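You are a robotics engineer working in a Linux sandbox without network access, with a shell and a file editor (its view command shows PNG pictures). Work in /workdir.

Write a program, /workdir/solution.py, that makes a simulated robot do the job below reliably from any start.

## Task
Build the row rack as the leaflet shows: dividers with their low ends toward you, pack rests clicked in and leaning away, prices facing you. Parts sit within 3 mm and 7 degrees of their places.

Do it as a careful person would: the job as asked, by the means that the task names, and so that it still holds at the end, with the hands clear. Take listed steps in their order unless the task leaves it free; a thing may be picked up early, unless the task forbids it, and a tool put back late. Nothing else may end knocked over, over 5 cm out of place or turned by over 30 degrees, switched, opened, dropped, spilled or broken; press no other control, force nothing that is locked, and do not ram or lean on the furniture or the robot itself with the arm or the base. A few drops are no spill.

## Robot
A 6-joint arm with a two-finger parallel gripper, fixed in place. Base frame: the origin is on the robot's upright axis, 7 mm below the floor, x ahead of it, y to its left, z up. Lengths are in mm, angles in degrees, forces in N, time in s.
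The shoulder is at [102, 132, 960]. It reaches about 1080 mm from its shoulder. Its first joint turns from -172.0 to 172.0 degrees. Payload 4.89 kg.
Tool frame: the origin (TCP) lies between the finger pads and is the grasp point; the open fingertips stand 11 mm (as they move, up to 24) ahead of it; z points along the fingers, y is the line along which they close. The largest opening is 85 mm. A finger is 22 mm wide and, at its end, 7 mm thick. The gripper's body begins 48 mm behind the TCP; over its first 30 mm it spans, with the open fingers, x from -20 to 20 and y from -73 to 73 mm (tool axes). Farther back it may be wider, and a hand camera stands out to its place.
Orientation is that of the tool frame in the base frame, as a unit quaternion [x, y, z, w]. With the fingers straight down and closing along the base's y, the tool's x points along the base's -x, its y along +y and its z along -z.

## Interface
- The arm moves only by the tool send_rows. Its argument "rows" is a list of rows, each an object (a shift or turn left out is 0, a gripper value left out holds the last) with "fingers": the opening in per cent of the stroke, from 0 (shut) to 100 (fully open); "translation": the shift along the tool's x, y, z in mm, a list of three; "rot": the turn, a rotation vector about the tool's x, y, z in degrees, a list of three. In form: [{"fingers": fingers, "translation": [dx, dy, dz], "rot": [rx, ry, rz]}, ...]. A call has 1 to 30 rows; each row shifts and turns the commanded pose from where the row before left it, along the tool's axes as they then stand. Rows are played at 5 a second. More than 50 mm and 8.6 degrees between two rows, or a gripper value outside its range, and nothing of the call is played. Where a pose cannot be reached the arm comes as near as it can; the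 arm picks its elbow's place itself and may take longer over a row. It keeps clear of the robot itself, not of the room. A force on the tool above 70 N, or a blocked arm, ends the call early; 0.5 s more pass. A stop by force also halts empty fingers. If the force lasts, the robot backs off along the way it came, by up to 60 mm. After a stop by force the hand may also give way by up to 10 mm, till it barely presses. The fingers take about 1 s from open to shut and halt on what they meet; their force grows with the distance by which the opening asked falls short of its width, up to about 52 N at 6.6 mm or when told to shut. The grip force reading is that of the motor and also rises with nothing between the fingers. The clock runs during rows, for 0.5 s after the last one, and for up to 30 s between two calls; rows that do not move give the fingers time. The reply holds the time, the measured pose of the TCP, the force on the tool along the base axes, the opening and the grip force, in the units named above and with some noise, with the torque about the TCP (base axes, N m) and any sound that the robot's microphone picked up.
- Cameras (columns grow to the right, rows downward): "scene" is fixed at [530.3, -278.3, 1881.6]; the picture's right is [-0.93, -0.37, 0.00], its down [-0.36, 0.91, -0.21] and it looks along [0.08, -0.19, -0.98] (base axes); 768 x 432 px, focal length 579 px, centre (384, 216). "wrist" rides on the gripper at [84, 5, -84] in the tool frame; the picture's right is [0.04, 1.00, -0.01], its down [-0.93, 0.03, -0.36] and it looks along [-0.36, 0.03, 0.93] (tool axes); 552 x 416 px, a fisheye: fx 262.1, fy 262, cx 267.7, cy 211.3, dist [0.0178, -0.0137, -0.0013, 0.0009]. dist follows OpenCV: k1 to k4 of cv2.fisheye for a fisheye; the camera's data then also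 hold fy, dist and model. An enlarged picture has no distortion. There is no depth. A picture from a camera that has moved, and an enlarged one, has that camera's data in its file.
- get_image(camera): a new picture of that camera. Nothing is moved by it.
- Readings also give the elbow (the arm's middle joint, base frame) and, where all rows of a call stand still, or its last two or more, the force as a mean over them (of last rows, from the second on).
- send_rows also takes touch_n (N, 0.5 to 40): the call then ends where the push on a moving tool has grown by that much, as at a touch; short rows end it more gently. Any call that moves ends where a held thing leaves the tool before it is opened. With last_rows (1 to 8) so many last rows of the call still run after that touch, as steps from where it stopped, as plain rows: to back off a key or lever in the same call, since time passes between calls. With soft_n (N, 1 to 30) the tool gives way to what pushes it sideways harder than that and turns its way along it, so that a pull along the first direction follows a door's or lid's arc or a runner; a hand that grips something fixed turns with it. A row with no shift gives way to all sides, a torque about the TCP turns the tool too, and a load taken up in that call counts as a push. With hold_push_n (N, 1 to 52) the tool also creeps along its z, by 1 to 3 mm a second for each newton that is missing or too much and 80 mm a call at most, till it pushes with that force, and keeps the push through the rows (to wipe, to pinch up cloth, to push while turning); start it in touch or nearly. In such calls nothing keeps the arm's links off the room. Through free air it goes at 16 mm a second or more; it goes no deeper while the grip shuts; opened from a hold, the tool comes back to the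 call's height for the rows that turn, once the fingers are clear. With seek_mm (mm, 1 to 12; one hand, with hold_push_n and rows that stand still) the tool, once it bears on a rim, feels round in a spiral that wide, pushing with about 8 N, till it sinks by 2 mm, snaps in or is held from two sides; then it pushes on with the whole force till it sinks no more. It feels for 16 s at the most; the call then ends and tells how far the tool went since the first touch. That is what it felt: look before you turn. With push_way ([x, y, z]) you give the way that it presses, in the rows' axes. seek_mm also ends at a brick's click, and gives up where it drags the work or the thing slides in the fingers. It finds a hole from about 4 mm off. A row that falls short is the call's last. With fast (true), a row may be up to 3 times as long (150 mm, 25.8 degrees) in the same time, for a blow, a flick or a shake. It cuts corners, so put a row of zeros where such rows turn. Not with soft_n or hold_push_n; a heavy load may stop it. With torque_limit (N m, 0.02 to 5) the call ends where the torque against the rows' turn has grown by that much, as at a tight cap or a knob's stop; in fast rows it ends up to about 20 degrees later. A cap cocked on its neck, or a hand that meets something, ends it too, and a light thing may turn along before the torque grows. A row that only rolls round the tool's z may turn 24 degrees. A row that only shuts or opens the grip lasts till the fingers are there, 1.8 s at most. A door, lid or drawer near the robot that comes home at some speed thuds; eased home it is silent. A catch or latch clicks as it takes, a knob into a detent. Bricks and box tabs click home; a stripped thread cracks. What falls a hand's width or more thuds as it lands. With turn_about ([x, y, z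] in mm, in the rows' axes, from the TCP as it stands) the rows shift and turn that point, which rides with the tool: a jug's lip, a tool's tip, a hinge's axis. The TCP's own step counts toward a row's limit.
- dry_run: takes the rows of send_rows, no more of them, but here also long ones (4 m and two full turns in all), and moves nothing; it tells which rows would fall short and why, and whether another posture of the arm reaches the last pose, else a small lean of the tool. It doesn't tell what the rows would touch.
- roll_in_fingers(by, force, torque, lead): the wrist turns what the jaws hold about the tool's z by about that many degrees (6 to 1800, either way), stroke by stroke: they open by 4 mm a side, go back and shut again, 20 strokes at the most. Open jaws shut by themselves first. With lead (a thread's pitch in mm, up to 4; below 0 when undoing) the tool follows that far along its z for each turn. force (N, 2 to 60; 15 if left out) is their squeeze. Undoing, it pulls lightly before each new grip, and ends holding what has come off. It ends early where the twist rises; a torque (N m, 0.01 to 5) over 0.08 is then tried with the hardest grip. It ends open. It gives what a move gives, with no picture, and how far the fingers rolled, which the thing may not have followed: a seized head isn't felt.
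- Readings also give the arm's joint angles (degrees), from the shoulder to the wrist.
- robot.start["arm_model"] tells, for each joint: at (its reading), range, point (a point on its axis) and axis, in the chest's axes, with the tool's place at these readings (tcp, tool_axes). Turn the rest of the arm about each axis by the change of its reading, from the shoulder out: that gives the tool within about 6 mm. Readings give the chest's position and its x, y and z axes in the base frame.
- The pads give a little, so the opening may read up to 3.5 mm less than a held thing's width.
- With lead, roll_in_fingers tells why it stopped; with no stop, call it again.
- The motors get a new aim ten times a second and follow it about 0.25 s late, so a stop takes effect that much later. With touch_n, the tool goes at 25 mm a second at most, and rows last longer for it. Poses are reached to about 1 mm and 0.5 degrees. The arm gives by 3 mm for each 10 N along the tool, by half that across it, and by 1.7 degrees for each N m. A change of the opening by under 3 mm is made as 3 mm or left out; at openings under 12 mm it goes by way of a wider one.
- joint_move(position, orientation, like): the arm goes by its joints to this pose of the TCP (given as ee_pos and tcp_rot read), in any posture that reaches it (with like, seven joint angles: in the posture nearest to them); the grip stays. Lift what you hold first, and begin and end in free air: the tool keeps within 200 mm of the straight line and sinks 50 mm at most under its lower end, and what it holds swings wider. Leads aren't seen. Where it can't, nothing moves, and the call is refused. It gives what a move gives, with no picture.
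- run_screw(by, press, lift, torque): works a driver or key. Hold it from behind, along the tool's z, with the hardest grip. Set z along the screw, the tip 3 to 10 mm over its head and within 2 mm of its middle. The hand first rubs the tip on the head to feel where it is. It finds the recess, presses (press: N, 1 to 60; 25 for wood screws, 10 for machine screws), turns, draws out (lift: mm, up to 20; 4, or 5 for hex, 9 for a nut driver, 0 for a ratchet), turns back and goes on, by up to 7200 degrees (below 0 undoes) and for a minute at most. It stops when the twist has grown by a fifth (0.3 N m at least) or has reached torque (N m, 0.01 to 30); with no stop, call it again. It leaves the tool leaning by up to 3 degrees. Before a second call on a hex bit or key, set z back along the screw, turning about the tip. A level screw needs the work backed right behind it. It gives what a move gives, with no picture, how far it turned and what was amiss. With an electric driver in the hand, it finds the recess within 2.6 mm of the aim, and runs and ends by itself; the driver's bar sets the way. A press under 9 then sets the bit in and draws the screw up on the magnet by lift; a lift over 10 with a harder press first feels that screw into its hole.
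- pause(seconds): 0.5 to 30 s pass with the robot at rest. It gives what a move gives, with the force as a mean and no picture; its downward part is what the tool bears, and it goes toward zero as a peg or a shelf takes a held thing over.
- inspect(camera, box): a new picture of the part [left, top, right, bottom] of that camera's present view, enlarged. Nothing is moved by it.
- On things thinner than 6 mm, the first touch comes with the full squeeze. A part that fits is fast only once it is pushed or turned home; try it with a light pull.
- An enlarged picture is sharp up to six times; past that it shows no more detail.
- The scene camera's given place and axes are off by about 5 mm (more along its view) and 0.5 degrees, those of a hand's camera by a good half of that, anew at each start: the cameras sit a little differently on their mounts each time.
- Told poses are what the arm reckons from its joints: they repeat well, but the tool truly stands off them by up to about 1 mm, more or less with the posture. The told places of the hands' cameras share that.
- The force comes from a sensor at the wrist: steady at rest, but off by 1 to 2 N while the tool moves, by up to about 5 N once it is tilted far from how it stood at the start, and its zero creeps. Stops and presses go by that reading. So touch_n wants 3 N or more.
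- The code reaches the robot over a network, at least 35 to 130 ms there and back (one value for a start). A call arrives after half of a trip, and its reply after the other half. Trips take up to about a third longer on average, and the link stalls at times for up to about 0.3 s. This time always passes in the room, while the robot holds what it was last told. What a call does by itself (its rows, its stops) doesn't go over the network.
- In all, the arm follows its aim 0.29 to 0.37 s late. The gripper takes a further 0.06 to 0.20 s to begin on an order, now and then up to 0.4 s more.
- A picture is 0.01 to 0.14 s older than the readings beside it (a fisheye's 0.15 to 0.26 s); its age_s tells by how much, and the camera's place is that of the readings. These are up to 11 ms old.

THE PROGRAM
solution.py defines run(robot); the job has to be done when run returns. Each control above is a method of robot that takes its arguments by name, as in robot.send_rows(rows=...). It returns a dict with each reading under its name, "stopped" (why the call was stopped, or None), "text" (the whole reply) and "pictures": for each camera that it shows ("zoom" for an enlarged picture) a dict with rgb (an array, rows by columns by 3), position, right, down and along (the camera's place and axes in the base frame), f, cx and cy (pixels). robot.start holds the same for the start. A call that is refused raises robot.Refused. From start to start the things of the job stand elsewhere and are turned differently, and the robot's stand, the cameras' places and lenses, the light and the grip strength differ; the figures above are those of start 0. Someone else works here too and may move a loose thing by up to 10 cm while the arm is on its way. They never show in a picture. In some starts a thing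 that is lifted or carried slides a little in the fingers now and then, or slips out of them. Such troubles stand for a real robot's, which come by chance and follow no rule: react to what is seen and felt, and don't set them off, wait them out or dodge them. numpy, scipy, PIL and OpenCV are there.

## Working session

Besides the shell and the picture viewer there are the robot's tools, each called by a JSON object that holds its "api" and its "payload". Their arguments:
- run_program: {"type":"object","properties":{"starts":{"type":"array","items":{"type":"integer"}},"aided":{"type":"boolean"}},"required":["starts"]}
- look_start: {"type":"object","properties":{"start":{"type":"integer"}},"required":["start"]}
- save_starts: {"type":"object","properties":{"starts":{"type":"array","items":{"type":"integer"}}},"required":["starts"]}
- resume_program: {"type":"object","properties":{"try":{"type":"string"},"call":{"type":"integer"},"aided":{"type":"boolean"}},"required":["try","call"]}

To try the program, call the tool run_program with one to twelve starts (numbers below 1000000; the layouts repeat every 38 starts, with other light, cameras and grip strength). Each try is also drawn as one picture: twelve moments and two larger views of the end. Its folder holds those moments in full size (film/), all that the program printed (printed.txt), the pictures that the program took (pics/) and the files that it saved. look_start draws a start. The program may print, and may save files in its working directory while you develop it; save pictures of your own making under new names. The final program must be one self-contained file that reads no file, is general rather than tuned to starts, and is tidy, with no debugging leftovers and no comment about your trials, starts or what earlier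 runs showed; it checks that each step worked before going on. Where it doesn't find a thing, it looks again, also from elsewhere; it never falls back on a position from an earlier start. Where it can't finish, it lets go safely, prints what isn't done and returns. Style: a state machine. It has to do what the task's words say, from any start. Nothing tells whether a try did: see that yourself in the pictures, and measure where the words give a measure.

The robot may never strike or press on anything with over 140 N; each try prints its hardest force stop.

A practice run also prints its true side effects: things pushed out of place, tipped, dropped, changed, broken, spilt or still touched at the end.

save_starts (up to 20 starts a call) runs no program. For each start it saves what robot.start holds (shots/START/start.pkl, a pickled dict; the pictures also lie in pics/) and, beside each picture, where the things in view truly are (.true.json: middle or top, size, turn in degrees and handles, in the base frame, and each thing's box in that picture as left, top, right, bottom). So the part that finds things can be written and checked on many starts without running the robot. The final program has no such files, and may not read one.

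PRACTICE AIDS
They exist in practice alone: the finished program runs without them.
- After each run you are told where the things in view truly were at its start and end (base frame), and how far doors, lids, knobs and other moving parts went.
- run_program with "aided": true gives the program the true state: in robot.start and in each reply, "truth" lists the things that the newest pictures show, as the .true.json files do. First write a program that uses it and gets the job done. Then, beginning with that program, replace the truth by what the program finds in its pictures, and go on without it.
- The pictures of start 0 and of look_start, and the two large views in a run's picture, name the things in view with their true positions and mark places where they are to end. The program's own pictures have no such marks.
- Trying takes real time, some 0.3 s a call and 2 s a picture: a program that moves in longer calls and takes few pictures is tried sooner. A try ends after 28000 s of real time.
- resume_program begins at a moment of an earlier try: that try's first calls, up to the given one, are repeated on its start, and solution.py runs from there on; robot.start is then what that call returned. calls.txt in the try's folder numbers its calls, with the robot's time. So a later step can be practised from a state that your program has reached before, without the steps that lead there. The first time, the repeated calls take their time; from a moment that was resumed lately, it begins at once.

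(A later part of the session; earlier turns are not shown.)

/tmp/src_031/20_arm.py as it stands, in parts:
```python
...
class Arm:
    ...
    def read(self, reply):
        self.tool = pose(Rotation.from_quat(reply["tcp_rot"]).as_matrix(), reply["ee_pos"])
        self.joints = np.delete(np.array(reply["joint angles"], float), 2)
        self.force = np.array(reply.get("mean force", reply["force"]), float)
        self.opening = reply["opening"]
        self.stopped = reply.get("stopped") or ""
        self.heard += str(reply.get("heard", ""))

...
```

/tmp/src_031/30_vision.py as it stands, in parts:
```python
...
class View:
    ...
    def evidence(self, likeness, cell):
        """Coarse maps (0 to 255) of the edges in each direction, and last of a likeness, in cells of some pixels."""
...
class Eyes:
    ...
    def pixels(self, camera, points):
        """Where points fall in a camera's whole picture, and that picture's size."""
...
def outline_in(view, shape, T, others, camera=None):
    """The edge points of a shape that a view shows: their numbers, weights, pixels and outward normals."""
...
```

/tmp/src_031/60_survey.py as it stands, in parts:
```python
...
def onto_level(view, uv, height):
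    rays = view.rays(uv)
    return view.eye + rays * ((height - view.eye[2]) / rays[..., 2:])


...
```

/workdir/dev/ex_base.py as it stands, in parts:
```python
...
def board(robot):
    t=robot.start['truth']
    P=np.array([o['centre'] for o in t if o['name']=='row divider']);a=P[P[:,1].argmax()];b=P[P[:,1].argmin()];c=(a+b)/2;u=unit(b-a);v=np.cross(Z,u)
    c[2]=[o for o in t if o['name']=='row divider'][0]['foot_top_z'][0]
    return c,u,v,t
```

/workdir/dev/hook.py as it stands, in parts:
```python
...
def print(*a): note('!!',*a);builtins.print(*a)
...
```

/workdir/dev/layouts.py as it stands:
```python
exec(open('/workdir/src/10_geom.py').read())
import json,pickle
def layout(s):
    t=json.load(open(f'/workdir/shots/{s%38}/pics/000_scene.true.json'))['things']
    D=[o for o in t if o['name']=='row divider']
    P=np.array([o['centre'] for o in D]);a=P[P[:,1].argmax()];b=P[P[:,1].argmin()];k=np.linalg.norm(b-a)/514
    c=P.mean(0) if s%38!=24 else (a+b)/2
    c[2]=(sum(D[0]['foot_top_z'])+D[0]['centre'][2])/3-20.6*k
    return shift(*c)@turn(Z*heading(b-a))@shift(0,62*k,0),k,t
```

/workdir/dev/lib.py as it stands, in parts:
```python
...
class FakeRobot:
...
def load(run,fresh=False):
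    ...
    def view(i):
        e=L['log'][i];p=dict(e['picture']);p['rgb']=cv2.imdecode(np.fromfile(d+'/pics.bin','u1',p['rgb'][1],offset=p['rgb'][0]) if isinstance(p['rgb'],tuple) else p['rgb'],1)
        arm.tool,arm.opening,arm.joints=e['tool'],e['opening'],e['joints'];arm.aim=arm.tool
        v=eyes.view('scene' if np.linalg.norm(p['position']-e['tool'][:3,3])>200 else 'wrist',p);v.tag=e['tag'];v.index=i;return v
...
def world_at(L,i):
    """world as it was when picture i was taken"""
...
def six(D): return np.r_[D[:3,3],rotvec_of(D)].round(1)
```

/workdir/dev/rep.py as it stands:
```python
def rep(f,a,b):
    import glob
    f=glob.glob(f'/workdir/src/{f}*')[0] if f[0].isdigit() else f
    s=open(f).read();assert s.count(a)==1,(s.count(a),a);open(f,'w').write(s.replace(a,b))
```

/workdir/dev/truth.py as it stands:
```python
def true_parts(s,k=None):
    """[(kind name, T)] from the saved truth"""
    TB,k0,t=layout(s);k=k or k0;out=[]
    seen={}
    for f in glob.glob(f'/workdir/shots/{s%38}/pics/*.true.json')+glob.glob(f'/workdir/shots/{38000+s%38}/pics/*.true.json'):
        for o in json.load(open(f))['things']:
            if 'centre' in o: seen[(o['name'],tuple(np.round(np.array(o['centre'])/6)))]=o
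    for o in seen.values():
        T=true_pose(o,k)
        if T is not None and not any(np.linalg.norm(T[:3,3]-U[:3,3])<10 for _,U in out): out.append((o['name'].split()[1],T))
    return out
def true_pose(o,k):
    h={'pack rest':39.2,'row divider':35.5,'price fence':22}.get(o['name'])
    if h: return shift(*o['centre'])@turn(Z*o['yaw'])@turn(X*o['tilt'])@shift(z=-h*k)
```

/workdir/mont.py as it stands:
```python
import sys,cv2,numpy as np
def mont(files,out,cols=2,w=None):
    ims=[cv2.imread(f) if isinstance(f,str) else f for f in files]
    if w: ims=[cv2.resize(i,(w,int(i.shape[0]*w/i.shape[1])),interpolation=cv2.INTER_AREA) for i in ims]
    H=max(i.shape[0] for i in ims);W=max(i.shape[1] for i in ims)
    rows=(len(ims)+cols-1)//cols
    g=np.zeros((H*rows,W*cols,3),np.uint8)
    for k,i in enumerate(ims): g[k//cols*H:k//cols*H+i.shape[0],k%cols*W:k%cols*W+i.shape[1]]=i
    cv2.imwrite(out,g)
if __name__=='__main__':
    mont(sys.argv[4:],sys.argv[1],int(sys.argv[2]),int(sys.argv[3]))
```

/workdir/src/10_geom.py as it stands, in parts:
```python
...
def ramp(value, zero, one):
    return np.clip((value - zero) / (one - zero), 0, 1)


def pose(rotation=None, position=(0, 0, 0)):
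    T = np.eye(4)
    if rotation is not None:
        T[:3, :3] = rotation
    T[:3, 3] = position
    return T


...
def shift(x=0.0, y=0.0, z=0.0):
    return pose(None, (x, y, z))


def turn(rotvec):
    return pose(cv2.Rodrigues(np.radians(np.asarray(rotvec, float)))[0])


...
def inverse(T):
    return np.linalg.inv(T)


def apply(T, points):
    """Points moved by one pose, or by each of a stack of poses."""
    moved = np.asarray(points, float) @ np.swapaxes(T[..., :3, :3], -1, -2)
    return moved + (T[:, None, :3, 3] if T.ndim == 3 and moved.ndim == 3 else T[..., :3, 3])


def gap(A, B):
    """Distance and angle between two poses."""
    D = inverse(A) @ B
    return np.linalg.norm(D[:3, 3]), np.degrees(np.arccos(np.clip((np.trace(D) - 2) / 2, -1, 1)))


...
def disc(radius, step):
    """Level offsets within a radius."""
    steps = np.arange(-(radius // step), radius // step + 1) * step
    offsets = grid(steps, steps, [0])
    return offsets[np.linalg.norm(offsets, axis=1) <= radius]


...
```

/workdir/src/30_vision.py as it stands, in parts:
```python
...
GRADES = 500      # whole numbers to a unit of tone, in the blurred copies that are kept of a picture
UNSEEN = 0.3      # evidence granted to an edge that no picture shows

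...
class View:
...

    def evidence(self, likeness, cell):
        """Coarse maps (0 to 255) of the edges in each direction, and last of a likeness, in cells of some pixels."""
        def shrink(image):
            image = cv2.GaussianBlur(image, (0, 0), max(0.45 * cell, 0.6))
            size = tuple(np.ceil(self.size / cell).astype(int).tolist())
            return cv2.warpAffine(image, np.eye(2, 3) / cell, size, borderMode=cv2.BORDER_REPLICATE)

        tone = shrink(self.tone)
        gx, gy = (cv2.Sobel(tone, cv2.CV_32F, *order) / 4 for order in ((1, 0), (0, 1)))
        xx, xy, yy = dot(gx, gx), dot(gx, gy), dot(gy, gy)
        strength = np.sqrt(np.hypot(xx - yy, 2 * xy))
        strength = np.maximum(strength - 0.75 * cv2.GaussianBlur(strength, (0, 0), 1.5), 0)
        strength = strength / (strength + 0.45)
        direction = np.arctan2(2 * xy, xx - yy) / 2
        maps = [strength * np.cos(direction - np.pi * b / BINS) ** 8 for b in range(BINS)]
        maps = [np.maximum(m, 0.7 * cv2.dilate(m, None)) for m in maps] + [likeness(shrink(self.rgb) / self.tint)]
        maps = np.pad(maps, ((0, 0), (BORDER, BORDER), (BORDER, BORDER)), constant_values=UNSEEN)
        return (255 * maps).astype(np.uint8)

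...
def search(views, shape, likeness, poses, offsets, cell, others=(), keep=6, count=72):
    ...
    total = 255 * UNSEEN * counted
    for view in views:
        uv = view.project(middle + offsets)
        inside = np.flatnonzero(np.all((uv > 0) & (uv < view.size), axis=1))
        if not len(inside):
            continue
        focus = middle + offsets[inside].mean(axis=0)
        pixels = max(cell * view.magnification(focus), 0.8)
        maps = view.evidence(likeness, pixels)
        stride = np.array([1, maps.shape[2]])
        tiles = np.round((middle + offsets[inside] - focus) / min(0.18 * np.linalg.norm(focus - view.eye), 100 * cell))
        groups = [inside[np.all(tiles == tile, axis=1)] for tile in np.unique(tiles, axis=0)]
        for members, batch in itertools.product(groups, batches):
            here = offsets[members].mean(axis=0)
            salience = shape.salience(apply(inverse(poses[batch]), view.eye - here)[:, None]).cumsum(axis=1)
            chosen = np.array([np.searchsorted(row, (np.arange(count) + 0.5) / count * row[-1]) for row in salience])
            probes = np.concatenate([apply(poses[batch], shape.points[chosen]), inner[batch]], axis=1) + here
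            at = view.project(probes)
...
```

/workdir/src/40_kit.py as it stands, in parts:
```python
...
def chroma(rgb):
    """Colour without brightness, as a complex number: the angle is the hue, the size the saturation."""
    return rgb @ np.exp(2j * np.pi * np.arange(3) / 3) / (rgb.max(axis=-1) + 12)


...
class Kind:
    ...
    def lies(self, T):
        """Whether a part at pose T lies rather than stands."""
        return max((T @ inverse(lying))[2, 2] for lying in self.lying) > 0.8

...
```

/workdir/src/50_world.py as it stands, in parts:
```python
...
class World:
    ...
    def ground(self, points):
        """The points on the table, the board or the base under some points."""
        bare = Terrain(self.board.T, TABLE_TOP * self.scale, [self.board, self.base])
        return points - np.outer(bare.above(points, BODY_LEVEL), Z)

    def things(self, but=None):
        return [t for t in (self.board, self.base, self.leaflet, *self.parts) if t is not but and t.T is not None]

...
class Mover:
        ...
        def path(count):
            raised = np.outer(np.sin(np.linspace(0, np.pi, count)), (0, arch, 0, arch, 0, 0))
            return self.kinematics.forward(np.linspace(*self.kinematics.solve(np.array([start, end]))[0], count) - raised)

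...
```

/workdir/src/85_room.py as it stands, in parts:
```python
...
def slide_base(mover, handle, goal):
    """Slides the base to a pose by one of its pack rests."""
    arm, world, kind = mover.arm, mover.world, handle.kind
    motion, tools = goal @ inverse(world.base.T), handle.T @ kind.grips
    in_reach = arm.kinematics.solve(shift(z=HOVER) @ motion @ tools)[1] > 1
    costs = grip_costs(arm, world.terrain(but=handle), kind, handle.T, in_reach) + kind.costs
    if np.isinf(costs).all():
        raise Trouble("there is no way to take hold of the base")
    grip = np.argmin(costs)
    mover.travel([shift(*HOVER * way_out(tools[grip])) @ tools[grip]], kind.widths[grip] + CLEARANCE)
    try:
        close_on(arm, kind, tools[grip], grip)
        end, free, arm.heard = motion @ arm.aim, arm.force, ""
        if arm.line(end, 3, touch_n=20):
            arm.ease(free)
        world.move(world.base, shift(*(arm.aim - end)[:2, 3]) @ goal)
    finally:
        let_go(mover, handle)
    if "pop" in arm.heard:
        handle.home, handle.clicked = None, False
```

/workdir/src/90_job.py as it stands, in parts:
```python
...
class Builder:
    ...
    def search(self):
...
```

```bash
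cd /workdir && cat > dev/mkbench.py <<'EOF'
exec(open('/workdir/dev/lib.py').read())
out=[]
for d in sorted(glob.glob('/workdir/runs/0[23]*')):
    if not os.path.exists(d+'/log.pkl'): continue
    try: L=pickle.load(open(d+'/log.pkl','rb'))
    except Exception as e: continue
    log=L['log']
    for i,e in enumerate(log):
        if e['tag']=='search' and log[i-1]['tag']!='search' and i+9<len(log) and len(e['world'])>3:
            k=e['part'];j=i
            while j<len(log) and log[j]['tag']=='search': j+=1
            T=log[j]['world'][2][k] if j<len(log) else None
            if d.endswith('038_start114009') and k==4: T=pickle.load(open('/tmp/T009.pkl','rb'))
            B=inverse(e['world'][1])
            print(os.path.basename(d),i,j-i,k,None if T is None else six(B@T))
            if T is not None: out.append((os.path.basename(d),i,T))
pickle.dump(out,open('/workdir/dev/bench.pkl','wb'))
EOF
python dev/mkbench.py
```

```text
029_start38011 75 24 2 [-319.2   68.9   -4.1   12.7 -141.6  -99.5]
029_start38011 106 12 2 [ -32.  -194.3   -4.8  109.7    4.6    1.6]
029_start38016 47 12 0 [ 188.4 -187.8  -10.8  -26.   112.8 -112.5]
029_start38020 42 12 0 [ 207.  -230.9  -11.   -64.3  -76.2   76.3]
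030_start38026 62 12 1 [  90.3 -200.5   -5.9   91.3  -69.9  -50.2]
030_start38027 74 12 1 [ 202.  -205.8   -8.2   35.9   84.6  -35.2]
030_start38027 98 12 2 [   0.2   97.9   -0.8  -56.4   75.6 -115.2]
030_start38027 168 12 7 [  -5.7 -135.     1.3   -0.3  148.9  101.1]
030_start38028 111 12 4 [-158.5  -56.3  -14.6   50.8  -50.6  -79. ]
030_start38031 48 12 0 [ -98.5   -2.9   14.2   -8.7 -122.9  121.6]
030_start38036 45 18 0 [  88.5 -227.6   -8.9   82.6  -84.8  -54. ]
030_start38036 67 18 0 [  86.4 -224.8  -13.8   83.   -81.2  -58.2]
030_start38036 121 81 0 [ 164.9 -256.   -16.5  -46.5   97.3  -98.7]
030_start38036 210 9 0 None
030_start38036 222 18 0 [ 98.1   3.9  12.  108.6   1.8   0.1]
030_start38036 245 12 0 [  82.2 -224.2   -9.2   86.4  -82.4  -57.5]
030_start38036 262 18 0 [ 85.1  12.5 -28.2  83.8  -0.5   0.6]
030_start38036 306 18 1 [  85.4 -225.3    8.    93.3  -92.9  -49.4]
030_start38036 328 18 1 [  88.3 -227.7    7.4   95.8  -93.7  -49.1]
030_start38036 351 18 1 [  80.4 -226.7    4.2   90.3  -91.9  -48.1]
030_start38036 374 18 1 [  80.  -223.3    0.2   94.6  -89.1  -53. ]
030_start38036 397 15 1 None
030_start38036 415 18 1 [ 132.2 -260.9   -8.6   54.5 -120.2  -83.7]
030_start38036 440 15 1 [  21.  -212.3   -9.5   98.3   57.3   39.8]
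030_start38036 473 18 1 [ -21.5 -323.7  -15.   -87.9  -16.2   18.4]
030_start38036 499 18 1 [  15.2 -210.9   -8.8   99.7   55.6   42.4]
030_start38036 521 18 1 [  18.7 -208.3  -11.6   94.8   55.1   41.1]
030_start38036 544 15 1 [  85.2 -227.3   -8.9   83.3  -84.9  -55.2]
030_start38036 566 18 1 [  93.6 -227.7  -11.1   85.3  -83.   -58.3]
030_start38036 589 18 1 [  77.7 -228.7  -10.7   82.5  -84.   -57.8]
030_start38036 614 18 1 [  90.9 -224.3   -8.4   85.8  -83.1  -59.6]
030_start38036 639 18 2 [ 278.3 -258.1  -14.1   16.6  129.2  106.3]
030_start38036 661 9 2 None
030_start38036 690 33 2 [   5.5   36.5   15.8 -106.    -6.2    6.3]
030_start38036 730 18 2 [  85.9 -281.   -18.3  -67.9  -66.9   69.7]
030_start38036 760 12 2 [  97.9   32.4   14.3 -105.8    2.8   -8. ]
030_start38036 777 18 2 [ 153.5 -330.1  -17.2   -0.2  123.4 -129.2]
030_start38037 53 12 0 [110.2  65.4   0.4 -67.9 -70.3 -67.7]
030_start38037 156 12 7 [   5.  -163.6  -12.    -0.1  142.7 -107.8]
033_start76000 61 12 1 [ 106.5  -92.6   -0.2  127.2    0.2 -127.2]
033_start76000 151 12 7 [-32.6 -97.3 -27.  -33.9 -59.3 128. ]
033_start76000 172 12 7 [-17.4 -99.8  -7.6 -45.7 -91.5 116. ]
033_start76000 213 12 8 [ 144.5 -114.6  -14.8    1.3  126.7  126.7]
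033_start76003 59 12 1 [  19.  -234.2   -5.5   87.3   78.    55. ]
033_start76003 75 12 1 [  68.5 -247.8   -5.4   86.4   79.5   56.3]
033_start76003 119 12 2 [ 196.9 -204.8   -5.6  109.2   14.1    9.7]
033_start76003 158 12 4 [-182.2  -50.     0.7   71.8  -63.7  -64.6]
033_start76003 178 42 4 [-219.2  -66.4   44.6  102.1 -102.3   39.9]
033_start76007 42 12 0 [-329.1  123.     0.3   98.2   52.8   39.2]
033_start76007 153 12 7 [ -64.2  -58.8    7.9  -26.  -118.   114.5]
033_start76007 178 12 7 [ -94.9 -100.4    7.7  -88.4   24.7  -29.4]
033_start76007 316 24 9 [-153.5  -86.6  -15.3   90.    -0.3   -0.3]
033_start76009 80 12 3 [-123.7  -33.5    2.4  -11.  -122.1  121.3]
033_start76009 95 12 3 [-117.9  -32.2    2.6  -10.7 -122.4  121.2]
033_start76009 110 12 3 [-113.9  -39.3    2.5  -22.6 -115.4  114.3]
033_start76009 125 18 3 [-103.9   62.6   -9.2   85.5   -1.6    2.8]
033_start76009 153 15 4 [-108.7  -42.8    2.3  -33.1 -108.   107.4]
033_start76009 171 12 4 [-101.3  -80.    -1.3  -55.2  -79.2   61.4]
033_start76009 186 15 4 [-103.2  -67.5    1.6  -43.2 -100.7   92.4]
033_start76009 300 15 5 [-167.3  -17.8   -1.5   77.    77.9   64.1]
033_start76009 318 18 5 [ 95.8  -1.1   2.  -78.5 -52.4  52.4]
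033_start76009 400 18 3 [-51.1  13.4  -6.3  73.4 -66.1 -72.9]
033_start76009 425 12 7 [   1.4 -131.4  -17.1    4.9  -68.  -160. ]
033_start76009 660 12 3 [ 71.4 263.1 126.1  61.8  -5.5 -16.9]
033_start76016 69 12 1 [ 311.6 -187.    -5.3  106.1   32.8   22.9]
033_start76016 142 12 5 [155.9  72.5   0.1  58.6  95.4  72.8]
033_start76016 210 18 8 [   1.5 -146.4  -35.3   57.9   -1.3   -4.7]
033_start76016 231 12 8 [  -2.8 -231.   -23.6  -89.8    3.7   -3.7]
033_start76016 282 12 8 [   0.4 -191.6  -23.5   -4.5 -125.4  125. ]
033_start76016 343 12 9 [ 145.7 -115.3  -14.8    0.7  127.   127. ]
033_start76020 39 12 0 [ 127.5 -110.3    3.7   71.9  -98.8  -70.4]
033_start76020 81 12 1 [ 235.7 -191.6   -9.7  -19.   118.  -117. ]
033_start76020 131 12 4 [-139.2 -134.6  -15.6    4.3 -107.3 -139.9]
033_start76020 168 12 4 [-144.3 -106.2    1.2   35.5 -105.  -108.5]
033_start76020 183 15 4 [-154.  -133.8   -7.1   -4.9 -120.1 -120.9]
033_start76020 237 12 4 [-208.9  171.7   21.1  -27.3   89.7  -20. ]
033_start76020 256 12 7 [ -37.6 -121.1    0.8   46.3  -96.3  -99.1]
033_start76023 71 12 1 [ 212.6 -171.7   -9.7   -1.5  127.6 -126.6]
033_start76023 96 12 2 [ 146.4 -185.3   -8.6   55.2  -77.2   54. ]
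033_start76023 153 12 6 [110.1 -19.4  -9.3  42.9  79.6  91.6]
033_start76023 198 12 6 [214.9 -33.3   1.4  87.  -27.6 -28.6]
033_start76023 223 42 6 None
033_start76027 39 12 0 [  82.5 -225.5   -8.    -4.6   90.3    4.7]
033_start76027 83 12 2 [-57.9 -79.   10.9  83.9  69.5  20.2]
033_start76027 134 12 4 [ 152.8  176.3   10.9   -0.1  -74.1 -164. ]
033_start76027 290 12 8 [   5.3   -9.2    2.1   -8.5 -123.2  123.2]
033_start76027 308 12 8 [ -0.9 -74.1   2.2 -89.9   6.3  -6.4]
033_start76027 337 18 9 [ 122.5 -141.4   -4.5   -4.6  138.2 -110.5]
033_start76027 358 9 9 [ 120.5 -141.3   -7.9   -2.2  132.5 -111.4]
033_start76027 376 12 9 [ 121.9 -141.7   -4.7   -3.7  138.4 -108.5]
033_start76027 391 12 9 [ 128.  -237.4  -24.   -89.7   -3.7    3.7]
033_start76028 116 12 4 [-169.4  -52.9    0.6   71.4  -64.   -65.1]
033_start76035 42 12 0 [ 377.3  -11.3   -2.7   72.9 -104.3  -80.7]
033_start76036 63 12 1 [215.7  26.8  -1.7  60.4 -78.4 -75.5]
033_start76036 84 12 1 [ 240.7 -239.8  -11.1  -64.9  -76.8   77.5]
033_start76036 100 12 1 [ 196.1 -192.5   -2.2   94.5  -78.2  -76.3]
033_start76036 143 12 2 [ 109.9 -197.    -3.1   85.9   86.1   81.7]
033_start76036 179 12 4 [-97.2 -69.   -0.6  81.8 -60.9 -82.6]
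033_start76036 255 12 8 [ -81.3  -75.9  -14.7  -12.3  121.2 -121.2]
033_start76037 143 12 8 [  90.1 -172.1   -8.9   83.3  -60.1  -85.2]
037_start76000 66 12 0 [  18.  -212.2   -8.3  102.8  -39.4  103.5]
037_start76003 66 12 0 [  91.3 -189.4   -8.9   57.6  -75.2   57.5]
037_start76003 110 12 2 [-173.7   25.7    4.3   83.2  -84.3  -59.2]
037_start76003 189 12 7 [269.5 -41.6  31.7  67.7 -70.8  69.3]
037_start76007 194 48 9 [-152.9  -86.3  -15.3   90.    -1.6   -1.6]
037_start76009 242 12 9 [106.1 -84.2   1.9 -88.1 -21.4  21.4]
037_start76016 68 12 0 [  64.2 -193.3   -0.9   95.9   77.3   77.1]
037_start76020 83 12 1 [ 136.7 -112.5    3.7   76.1  -91.9  -63.9]
037_start76020 158 12 3 [-206.4   25.1   -0.7  -85.2  -39.3   42. ]
037_start76020 176 12 3 [-196.5   43.2   -1.3  -72.4  -66.    69.2]
037_start76020 191 12 3 [-197.1   41.8   -1.3  -74.   -63.1   66.4]
037_start76020 218 21 3 [-265.6 -118.2    1.    -0.1   -0.6  -91.6]
037_start76020 247 15 3 [ -52.5  -12.2   43.  -107.3 -113.9  -30.8]
037_start76020 287 12 6 [-181.3  -14.3    0.9  -62.2  -79.3   79.3]
037_start76020 306 12 6 [  38.4 -294.7  -24.8  -18.6 -117.6  117.6]
037_start76020 403 12 8 [-16.3 -84.5   4.   91.9 -37.4 -73.9]
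037_start76020 424 12 8 [ 208.9 -360.6  -24.8  -86.6  -28.8   28.8]
037_start76023 66 12 0 [ 254.7 -125.3   18.3   93.2  -76.8  -63. ]
037_start76023 175 21 6 [ -0.5 -56.6  -2.    2.1 126.7 127.4]
037_start76023 199 12 6 [185.3 -21.8   1.5 -76.  -55.9  56.9]
037_start76023 246 12 7 [ 115.5 -190.1  -23.4   -3.8  125.9 -125.1]
037_start76027 139 12 5 [170.7 -30.7   1.9  89.6  12.   10.4]
037_start76027 207 12 9 [ 72.9 -84.4 -15.   90.    0.5   0.5]
037_start76036 86 12 1 [-272.9   96.5    2.1  -78.   -74.8  -68.7]
037_start76036 162 12 1 [-256.5   88.7    3.3  -81.5  -72.5  -69.1]
037_start76036 180 12 1 [-268.6  117.5   -9.   -80.4  -61.3  -80.4]
037_start76036 206 12 2 [  35.4 -316.1   -6.4   68.2  102.2   72.4]
037_start76037 91 12 1 [ 218.8 -159.9    7.7   12.4 -105.6 -131.9]
037_start76037 142 12 3 [-130.1   26.6    4.8  -62.6  -88.7   82.9]
037_start76037 218 12 8 [  59.9 -111.8    0.7  -80.1   45.8  -44.5]
038_start114001 113 12 2 [  96.8 -204.6   -1.4   95.3   76.2   70.6]
038_start114007 91 12 2 [342.3  28.6  -8.7  63.5 -89.7 -78.7]
038_start114007 106 12 2 [ 344.1    7.2   -4.9   22.5 -137.5  -96.9]
038_start114007 185 48 9 [-153.   -86.4  -15.4   90.    -2.3   -2.3]
038_start114007 283 12 1 [ 176.1 -267.3   -7.8   68.4   70.8  -68. ]
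038_start114009 137 75 4 [-82.   16.6   2.6  63.7  80.5  77.5]
038_start114009 215 69 4 [-82.   16.6   2.6  63.7  80.5  77.5]
038_start114009 315 12 6 [ 237.9 -290.1  -24.8  -89.6    9.7   -9.7]
038_start114009 344 12 6 [ 141.8 -301.2  -24.8  -48.9  -94.3   94.3]
038_start114009 357 21 6 [127.  -90.3  -5.1 -69.6 -45.6  35.5]
038_start114009 381 21 6 [-34.9 -86.8   1.8 -89.1  14.1 -14.1]
038_start114009 405 21 6 [ 87.3 -91.7  -5.   54.4  85.8 108.7]
038_start114009 429 21 6 [  18.8  -10.3   -2.2  -28.9 -111.   110.9]
038_start114009 453 69 6 [   6.1 -261.   -24.8   46.8  -96.3  -96.3]
038_start114009 529 12 6 [306.5 -84.    6.  105.5   8.5 -13.2]
038_start114019 103 12 2 [-191.8  114.     1.2   87.3  -70.7  -46.7]
038_start114036 85 12 1 [ 188.  -211.6  -10.1  -67.9  -34.7  -89.5]
```

```bash
cd /workdir && cp -r src /tmp/src_038 && cat > /tmp/e1.py <<'EOF'
exec(open('dev/rep.py').read())
rep('30','''    def evidence(self, likeness, cell):
        """Coarse maps (0 to 255) of the edges in each direction, and last of a likeness, in cells of some pixels."""
''','''    def evidence(self, likeness, cell, known):
        """Coarse maps (0 to 255) of the edges in each direction, and last of a likeness, in cells of some pixels.

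        Edges at the known pixels belong to other things and count no more than those that are out of sight.
        """
''')
rep('30','''        strength = strength / (strength + 0.45)
''','''        strength = strength / (strength + 0.45)
        taken = np.zeros(strength.shape, np.uint8)
        taken[tuple(np.minimum(np.round(known[:, ::-1] / cell), np.array(taken.shape) - 1).astype(int).T)] = 1
        strength = np.minimum(strength, np.where(cv2.dilate(taken, KERNEL), CAP, 1)).astype(np.float32)
''')
rep('30','''        maps = view.evidence(likeness, pixels)
''','''        known = [outline_in(view, other.shape, other.T, [o for o in others if o is not other])[2] for other in others]
        maps = view.evidence(likeness, pixels, np.vstack([np.zeros((0, 2)), *known]))
''')
rep('30','''UNSEEN = 0.3 ''','''CAP=0.3;KERNEL=None
UNSEEN = 0.3 ''')
EOF
python /tmp/e1.py && cat > dev/t_bench.py <<'EOF'
exec(open('/workdir/dev/lib.py').read())
cases=[c for c in pickle.load(open('/workdir/dev/bench.pkl','rb')) if not c[0].endswith('38036')]
cases=cases[int(sys.argv[1])::2]
def paleness(rgb):
    colour = chroma(rgb)
    green = np.real(colour / np.exp(2.4j))
    return ramp(rgb.min(axis=-1), 240, 215) * ramp(np.abs(colour), 0.3, 0.15) * ramp(green, 0.09, 0.045)
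last=None
for run,i,T in cases:
    if run!=last: L=load(run);last=run
    w,p=world_at(L,i);p.T=None
    if p.kind.name=='pack rest' and i%2: continue
    V=[L['view'](j) for j in (i,i+3,i+6)]
    spot=w.ground(np.mean([onto_level(v,v.size[None]/2,w.board.T[2,3]) for v in V],axis=0))[0]
    lying = [turn(Z * yaw) @ S for yaw in range(0, 360, 8) for S in p.kind.lying]
    offs=w.ground(spot+disc(170,3));M=shift(*p.shape.middle)
    if not p.kind.lies(T) or np.linalg.norm((T@M)[:3,3]-spot)>165: continue
    row=[]
    for CAP,KERNEL,lk in ((1,None,0),(0.3,None,0),(0.15,None,0),(0.3,None,1),(0.15,None,1)):
        hits=search(V,p.shape,paleness if lk and p.kind.name=='divider' else p.likeness,lying,offs,3,w.things(p),20)
        good=[gap(H@M,T@M)[0]<14 and gap(H,T)[1]<25 for _,H in hits]
        r=good.index(True) if any(good) else 99
        row.append('%2d %+.2f'%(r,(hits[r][0] if r<99 else hits[-1][0])-hits[good.index(False)][0]))
    print(run[-6:],'%3d'%i,p.kind.name[:4],' | '.join(row),flush=True)
EOF
(python dev/t_bench.py 0 > /tmp/b0.txt 2>&1 &  python dev/t_bench.py 1 > /tmp/b1.txt 2>&1; wait); cat /tmp/b0.txt /tmp/b1.txt | sort -k3,3 -k1,1 | awk '{ if ($4+$7+$10+$13+$16>0) print; else n++ } END {print n, "all first"}'
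```

```text
Still running in the background as job /tmp/bash_jobs.1000/da8db0569306 (pid 12866).
```

```bash
cat /tmp/b0.txt /tmp/b1.txt | sort -k3,3 -k1,1 | awk '{ if ($4+$7+$10+$13+$16>0) print; else n++ } END {print n, "all first"}'; top -bn1 | head -12
```

```text
t38028 111 divi 99 -0.09 | 99 -0.14 | 99 -0.15 | 99 -0.15 | 99 -0.15
t76003 158 divi 10 -0.09 | 10 -0.07 |  7 -0.06 | 10 -0.07 |  9 -0.07
t76009  80 divi 99 -0.18 | 99 -0.20 | 99 -0.20 | 99 -0.20 | 99 -0.19
t76009  95 divi 99 -0.10 | 99 -0.16 | 99 -0.16 | 99 -0.16 | 99 -0.17
t76009 110 divi 99 -0.06 | 99 -0.14 | 99 -0.14 | 99 -0.16 | 99 -0.16
t76009 125 divi 99 -0.11 | 99 -0.09 | 99 -0.09 | 99 -0.08 | 99 -0.08
t76009 153 divi 99 -0.15 | 99 -0.19 | 99 -0.20 | 99 -0.17 | 99 -0.18
t76009 171 divi 99 -0.12 | 99 -0.16 | 99 -0.16 | 99 -0.19 | 99 -0.19
t76009 186 divi 99 -0.09 | 99 -0.09 | 99 -0.10 | 99 -0.09 | 99 -0.09
t76009 400 divi 99 -0.06 | 99 -0.03 | 99 -0.03 | 99 -0.04 | 99 -0.05
t76016 142 divi 99 -0.08 | 12 -0.10 | 17 -0.12 | 99 -0.09 | 99 -0.10
t76020 168 divi 99 -0.07 | 99 -0.12 | 99 -0.13 | 99 -0.13 | 99 -0.14
t76020 183 divi 10 -0.06 |  8 -0.08 | 11 -0.09 | 12 -0.10 | 12 -0.11
t76023 153 divi 16 -0.12 | 99 -0.14 | 99 -0.14 | 99 -0.17 | 99 -0.16
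t76023 198 divi 99 -0.03 |  3 -0.03 |  2 -0.02 |  0 +0.03 |  0 +0.03
t76028 116 divi  1 -0.01 |  2 -0.01 |  2 -0.02 |  2 -0.01 |  3 -0.02
t38037 156 fenc 10 -0.08 |  3 -0.03 |  3 -0.03 |  3 -0.03 |  3 -0.03
t76000 172 fenc  3 -0.01 |  3 -0.01 |  2 -0.01 |  3 -0.01 |  2 -0.01
t76000 213 fenc 99 -0.18 | 99 -0.22 | 99 -0.20 | 99 -0.22 | 99 -0.20
t76007 153 fenc 99 -0.05 | 99 -0.06 | 99 -0.07 | 99 -0.06 | 99 -0.07
t76007 178 fenc 99 -0.12 | 99 -0.12 | 99 -0.12 | 99 -0.12 | 99 -0.12
t76007 316 fenc  1 -0.00 |  2 -0.00 |  2 -0.00 |  2 -0.00 |  2 -0.00
t76016 210 fenc 99 -0.10 | 99 -0.04 | 99 -0.04 | 99 -0.04 | 99 -0.04
t76016 231 fenc 99 -0.06 | 99 -0.08 | 99 -0.08 | 99 -0.08 | 99 -0.08
t76016 282 fenc 99 -0.07 | 99 -0.10 | 99 -0.09 | 99 -0.10 | 99 -0.09
t76016 343 fenc 99 -0.22 | 99 -0.23 | 99 -0.23 | 99 -0.23 | 99 -0.23
t76020 256 fenc 99 -0.15 | 99 -0.15 | 99 -0.16 | 99 -0.15 | 99 -0.16
t76027 290 fenc  0 +0.00 | 12 -0.04 | 99 -0.03 | 12 -0.04 | 99 -0.03
t76027 308 fenc  2 -0.01 |  2 -0.01 |  2 -0.01 |  2 -0.01 |  2 -0.01
t76027 337 fenc  0 +0.00 | 15 -0.08 | 99 -0.11 | 15 -0.08 | 99 -0.11
t76027 358 fenc  2 -0.01 |  2 -0.01 |  2 -0.01 |  2 -0.01 |  2 -0.01
t76027 376 fenc 10 -0.04 | 18 -0.11 | 99 -0.11 | 18 -0.11 | 99 -0.11
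t76027 391 fenc 99 -0.06 | 99 -0.09 | 99 -0.10 | 99 -0.09 | 99 -0.10
t76036 255 fenc  3 -0.05 |  3 -0.05 |  3 -0.05 |  3 -0.05 |  3 -0.05
t38011 106 pack  1 -0.03 |  1 -0.02 |  1 -0.02 |  1 -0.02 |  1 -0.02
t38026  62 pack  0 +0.01 |  1 -0.00 |  1 -0.00 |  1 -0.00 |  1 -0.00
t38027  74 pack  1 -0.02 |  1 -0.02 |  1 -0.02 |  1 -0.02 |  1 -0.02
t76016  68 pack  2 -0.03 |  2 -0.03 |  2 -0.03 |  2 -0.03 |  2 -0.03
t76023  96 pack  1 -0.01 |  1 -0.01 |  1 -0.01 |  1 -0.01 |  1 -0.01
t76035  42 pack  0 +0.00 |  1 -0.00 |  1 -0.00 |  1 -0.00 |  1 -0.00
11 all first
top - 01:38:50 up 13:25,  0 users,  load average: 2.78, 2.41, 1.82
Tasks: 85 total, 3 running, 82 sleep, 0 d-sleep, 0 stopped, 0 zombie
%Cpu(s): 97.6 us,  2.4 sy,  0.0 ni,  0.0 id,  0.0 wa,  0.0 hi,  0.0 si,  0.0 st 
MiB Mem :   3984.7 total,   2838.5 free,    744.5 used,    662.2 buff/cache     
MiB Swap:      0.0 total,      0.0 free,      0.0 used.   3240.2 avail Mem 

  PID USER      PR  NI    VIRT    RES    SHR S  %CPU  %MEM     TIME+ COMMAND
12874 agent     20   0  709848 242928  57636 R 104.1   6.0  19:35.01 python3.13
12873 agent     20   0  709860 243116  57648 R  94.1   6.0  19:38.20 python3.13
 3015 root      20   0       0      0      0 I   5.0   0.0   3:08.75 kdamond.0
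    1 root      10 -10   67276  15076  10044 S   0.0   0.4   4:09.03 process_a+
    2 root      20   0       0      0      0 S   0.0   0.0   0:00.01 kthreadd
```

```bash
cd /workdir && kill -- -$(cat /tmp/bash_jobs.1000/da8db0569306/pid); python - <<'EOF'
s=open('dev/t_bench.py').read()
s=s.replace("good=[gap(H@M,T@M)[0]<14 and gap(H,T)[1]<25 for _,H in hits]","good=[np.percentile(KDTree(apply(T,p.shape.points)[:,:2]).query(apply(H,p.shape.points)[:,:2])[0],75)<7 for _,H in hits]")
s=s.replace("if p.kind.name=='pack rest' and i%2: continue","if p.kind.name!='divider' or abs(T[2,1])<0.97: continue")
s=s.replace("hits[good.index(False)][0]","hits[(good[:-1]+[False]).index(False)][0]").replace("run[-6:]","run[:3]+'_'+run[9:]")
open('dev/t_bench.py','w').write(s)
EOF
(timeout 560 python dev/t_bench.py 0 > /tmp/b0.txt 2>&1 &  timeout 560 python dev/t_bench.py 1 > /tmp/b1.txt 2>&1; wait); cat /tmp/b0.txt /tmp/b1.txt | sort -k3,3 -k1,1
```

```text
033_76003 158 divi 99 -0.10 | 10 -0.07 |  7 -0.06 | 10 -0.07 |  9 -0.07
033_76009  80 divi 99 -0.18 | 99 -0.20 | 99 -0.20 | 99 -0.20 | 99 -0.19
033_76009  95 divi 99 -0.10 | 99 -0.16 | 99 -0.16 | 99 -0.16 | 99 -0.17
033_76009 110 divi 99 -0.06 | 99 -0.14 | 99 -0.14 | 99 -0.16 | 99 -0.16
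033_76009 125 divi 99 -0.11 | 99 -0.09 | 99 -0.09 | 99 -0.08 | 99 -0.08
033_76009 153 divi 99 -0.15 | 99 -0.19 | 99 -0.20 | 99 -0.17 | 99 -0.18
033_76009 186 divi  4 -0.05 |  0 +0.05 |  0 +0.05 |  0 +0.02 |  0 +0.02
033_76009 400 divi 99 -0.06 | 99 -0.03 | 99 -0.03 | 99 -0.04 | 99 -0.05
033_76016 142 divi 99 -0.08 | 12 -0.10 | 99 -0.12 | 99 -0.09 | 99 -0.10
033_76020 168 divi 99 -0.07 | 99 -0.12 | 99 -0.13 | 99 -0.13 | 99 -0.14
033_76020 183 divi 99 -0.08 | 99 -0.12 | 99 -0.13 | 99 -0.11 | 99 -0.12
033_76023 153 divi  9 -0.09 | 99 -0.14 | 99 -0.14 | 99 -0.17 | 99 -0.16
033_76023 198 divi 99 -0.03 |  3 -0.03 |  2 -0.02 |  0 +0.03 |  0 +0.03
033_76028 116 divi  1 -0.01 |  0 +0.01 |  0 +0.01 |  0 +0.01 |  0 +0.01
037_76020 158 divi  0 +0.06 |  0 +0.08 | 99 -0.14 |  0 +0.08 | 99 -0.16
037_76020 176 divi 99 -0.16 | 99 -0.18 | 99 -0.17 | 99 -0.17 | 99 -0.17
037_76020 191 divi 99 -0.13 | 99 -0.15 | 99 -0.14 | 99 -0.17 | 99 -0.16
037_76020 287 divi 99 -0.07 | 99 -0.04 | 99 -0.05 | 99 -0.07 | 99 -0.07
037_76020 306 divi  0 +0.16 |  0 +0.16 |  0 +0.16 |  0 +0.15 |  0 +0.15
037_76023 175 divi 99 -0.10 | 99 -0.07 | 99 -0.05 | 99 -0.05 | 99 -0.06
037_76023 199 divi  7 -0.04 |  9 -0.02 | 99 -0.02 | 15 -0.03 | 99 -0.03
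037_76027 139 divi 99 -0.14 | 15 -0.12 | 13 -0.11 | 15 -0.12 | 13 -0.11
037_76037 142 divi 99 -0.06 | 99 -0.07 | 99 -0.07 | 99 -0.07 | 99 -0.06
038_114009 137 divi 99 -0.10 | 99 -0.03 | 99 -0.04 | 99 -0.08 | 99 -0.09
038_114009 215 divi 99 -0.04 | 99 -0.05 | 99 -0.05 |  0 +0.00 |  0 +0.00
038_114009 315 divi  0 +0.19 |  0 +0.22 |  0 +0.22 |  0 +0.22 |  0 +0.22
038_114009 405 divi 99 -0.13 | 99 -0.22 | 99 -0.23 | 99 -0.21 | 99 -0.21
038_114009 429 divi  1 -0.01 | 99 -0.06 | 99 -0.06 | 99 -0.05 | 99 -0.05
```

```bash
cd /workdir && cat > dev/mkbench.py <<'EOF'
exec(open('/workdir/dev/lib.py').read())
import re
out=[]
for d in sorted(glob.glob('/workdir/runs/0[23]*')):
    if not os.path.exists(d+'/log.pkl'): continue
    try: L=pickle.load(open(d+'/log.pkl','rb'))
    except Exception as e: continue
    log=L['log']
    ms=[(float(a),[int(x) for x in b.split(',')],np.array(c.split(),float)) for a,b,c in re.findall(r'match (\S+) \[([\d, ]+)\] \[([^\]]+)\]',open(d+'/trace.txt').read())]
    for i,e in enumerate(log):
        if e['tag']=='search' and log[i-1]['tag']!='search' and i+9<len(log) and len(e['world'])>3:
            k=e['part'];j=i
            while j<len(log) and log[j]['tag']=='search': j+=1
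            c=[m for m in ms if min(m[1])>=i+9 and max(m[1])<j and max(m[1])-min(m[1])==2 and m[0]>0.72]
            T=e['world'][1]@pose(Rotation.from_rotvec(c[-1][2][3:],degrees=True).as_matrix(),c[-1][2][:3]) if c else None
            if d.endswith('038_start114009') and k==4: T=pickle.load(open('/tmp/T009.pkl','rb'))
            if T is not None: out.append((os.path.basename(d),i,T))
pickle.dump(out,open('/workdir/dev/bench.pkl','wb'));print(len(out))
EOF
python dev/mkbench.py; (timeout 540 python dev/t_bench.py 0 > /tmp/b0.txt 2>&1 &  timeout 540 python dev/t_bench.py 1 > /tmp/b1.txt 2>&1; wait); cat /tmp/b0.txt /tmp/b1.txt | sort -k3,3 -k1,1
```

```text
033_76003 158 divi 99 -0.10 | 10 -0.07 |  7 -0.06 | 10 -0.07 |  9 -0.07
033_76009  80 divi 99 -0.18 | 99 -0.20 | 99 -0.20 | 99 -0.20 | 99 -0.19
033_76009  95 divi 99 -0.10 | 99 -0.16 | 99 -0.16 | 99 -0.16 | 99 -0.17
033_76009 110 divi 99 -0.06 | 99 -0.14 | 99 -0.14 | 99 -0.16 | 99 -0.16
033_76009 125 divi 99 -0.11 | 99 -0.09 | 99 -0.09 | 99 -0.08 | 99 -0.08
033_76009 153 divi 99 -0.15 | 99 -0.19 | 99 -0.20 | 99 -0.17 | 99 -0.18
033_76009 186 divi  4 -0.05 |  0 +0.05 |  0 +0.05 |  0 +0.02 |  0 +0.02
033_76009 400 divi 99 -0.06 | 99 -0.03 | 99 -0.03 | 99 -0.04 | 99 -0.05
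033_76016 142 divi 99 -0.08 | 12 -0.10 | 99 -0.12 | 99 -0.09 | 99 -0.10
033_76020 168 divi 99 -0.07 | 99 -0.12 | 99 -0.13 | 99 -0.13 | 99 -0.14
033_76020 183 divi 99 -0.08 | 99 -0.12 | 99 -0.13 | 99 -0.11 | 99 -0.12
033_76023 153 divi  9 -0.09 | 99 -0.14 | 99 -0.14 | 99 -0.17 | 99 -0.16
033_76023 198 divi 99 -0.03 |  3 -0.03 |  2 -0.02 |  0 +0.03 |  0 +0.03
033_76028 116 divi  1 -0.01 |  0 +0.01 |  0 +0.01 |  0 +0.01 |  0 +0.01
037_76020 158 divi  0 +0.06 |  0 +0.08 | 99 -0.14 |  0 +0.08 | 99 -0.16
037_76020 176 divi 99 -0.16 | 99 -0.18 | 99 -0.17 | 99 -0.17 | 99 -0.17
037_76020 191 divi 99 -0.13 | 99 -0.15 | 99 -0.14 | 99 -0.17 | 99 -0.16
037_76020 287 divi 99 -0.07 | 99 -0.04 | 99 -0.05 | 99 -0.07 | 99 -0.07
037_76020 306 divi  0 +0.16 |  0 +0.16 |  0 +0.16 |  0 +0.15 |  0 +0.15
037_76023 175 divi 99 -0.10 | 99 -0.07 | 99 -0.05 | 99 -0.05 | 99 -0.06
037_76023 199 divi  7 -0.04 |  9 -0.02 | 99 -0.02 | 15 -0.03 | 99 -0.03
037_76027 139 divi 99 -0.14 | 15 -0.12 | 13 -0.11 | 15 -0.12 | 13 -0.11
037_76037 142 divi 99 -0.06 | 99 -0.07 | 99 -0.07 | 99 -0.07 | 99 -0.06
038_114009 137 divi 99 -0.10 | 99 -0.03 | 99 -0.04 | 99 -0.08 | 99 -0.09
038_114009 215 divi 99 -0.04 | 99 -0.05 | 99 -0.05 |  0 +0.00 |  0 +0.00
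038_114009 315 divi  0 +0.19 |  0 +0.22 |  0 +0.22 |  0 +0.22 |  0 +0.22
038_114009 405 divi 99 -0.13 | 99 -0.22 | 99 -0.23 | 99 -0.21 | 99 -0.21
038_114009 429 divi  1 -0.01 | 99 -0.06 | 99 -0.06 | 99 -0.05 | 99 -0.05Traceback (most recent call last):
  File "/workdir/dev/mkbench.py", line 9, in <module>
    ms=[(float(a),[int(x) for x in b.split(',')],np.array(c.split(),float)) for a,b,c in re.findall(r'match (\S+) \[([\d, ]+)\] \[([^\]]+)\]',open(d+'/trace.txt').read())]
                                                                                                                                              ~~~~^^^^^^^^^^^^^^^^
FileNotFoundError: [Errno 2] No such file or directory: '/workdir/runs/022_start38002/trace.txt'
```

```bash
cd /workdir && sed -i "s#if not os.path.exists(d+'/log.pkl'): continue#if not os.path.exists(d+'/log.pkl') or not os.path.exists(d+'/trace.txt'): continue#" dev/mkbench.py && python dev/mkbench.py && (timeout 540 python dev/t_bench.py 0 > /tmp/b0.txt 2>&1 &  timeout 540 python dev/t_bench.py 1 > /tmp/b1.txt 2>&1; wait); cat /tmp/b0.txt /tmp/b1.txt | sort -k3,3 -k1,1
```

```text
112
033_76009 186 divi  4 -0.05 |  0 +0.05 |  0 +0.05 |  0 +0.02 |  0 +0.02
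033_76023 153 divi  9 -0.09 | 99 -0.14 | 99 -0.14 | 99 -0.17 | 99 -0.16
033_76023 198 divi 99 -0.03 |  3 -0.03 |  2 -0.02 |  0 +0.03 |  0 +0.03
037_76020 158 divi  0 +0.06 |  0 +0.08 |  0 +0.07 |  0 +0.08 |  0 +0.07
037_76020 176 divi  0 +0.09 |  0 +0.05 |  0 +0.05 |  0 +0.06 |  0 +0.06
037_76020 191 divi  0 +0.05 |  0 +0.04 |  0 +0.04 |  0 +0.05 |  0 +0.05
037_76020 287 divi 16 -0.06 |  0 +0.00 |  1 -0.00 |  0 +0.04 |  0 +0.04
037_76020 306 divi  0 +0.16 |  0 +0.16 |  0 +0.16 |  0 +0.15 |  0 +0.15
037_76027 139 divi 99 -0.14 | 15 -0.12 | 13 -0.11 | 15 -0.12 | 13 -0.11
037_76037 142 divi  1 -0.01 |  7 -0.04 |  9 -0.05 |  7 -0.04 |  9 -0.05
038_114009 137 divi 99 -0.10 | 99 -0.03 | 99 -0.04 | 99 -0.08 | 99 -0.09
038_114009 215 divi 99 -0.04 | 99 -0.05 | 99 -0.05 |  0 +0.00 |  0 +0.00
038_114009 315 divi  0 +0.19 |  0 +0.22 |  0 +0.22 |  0 +0.22 |  0 +0.22
```

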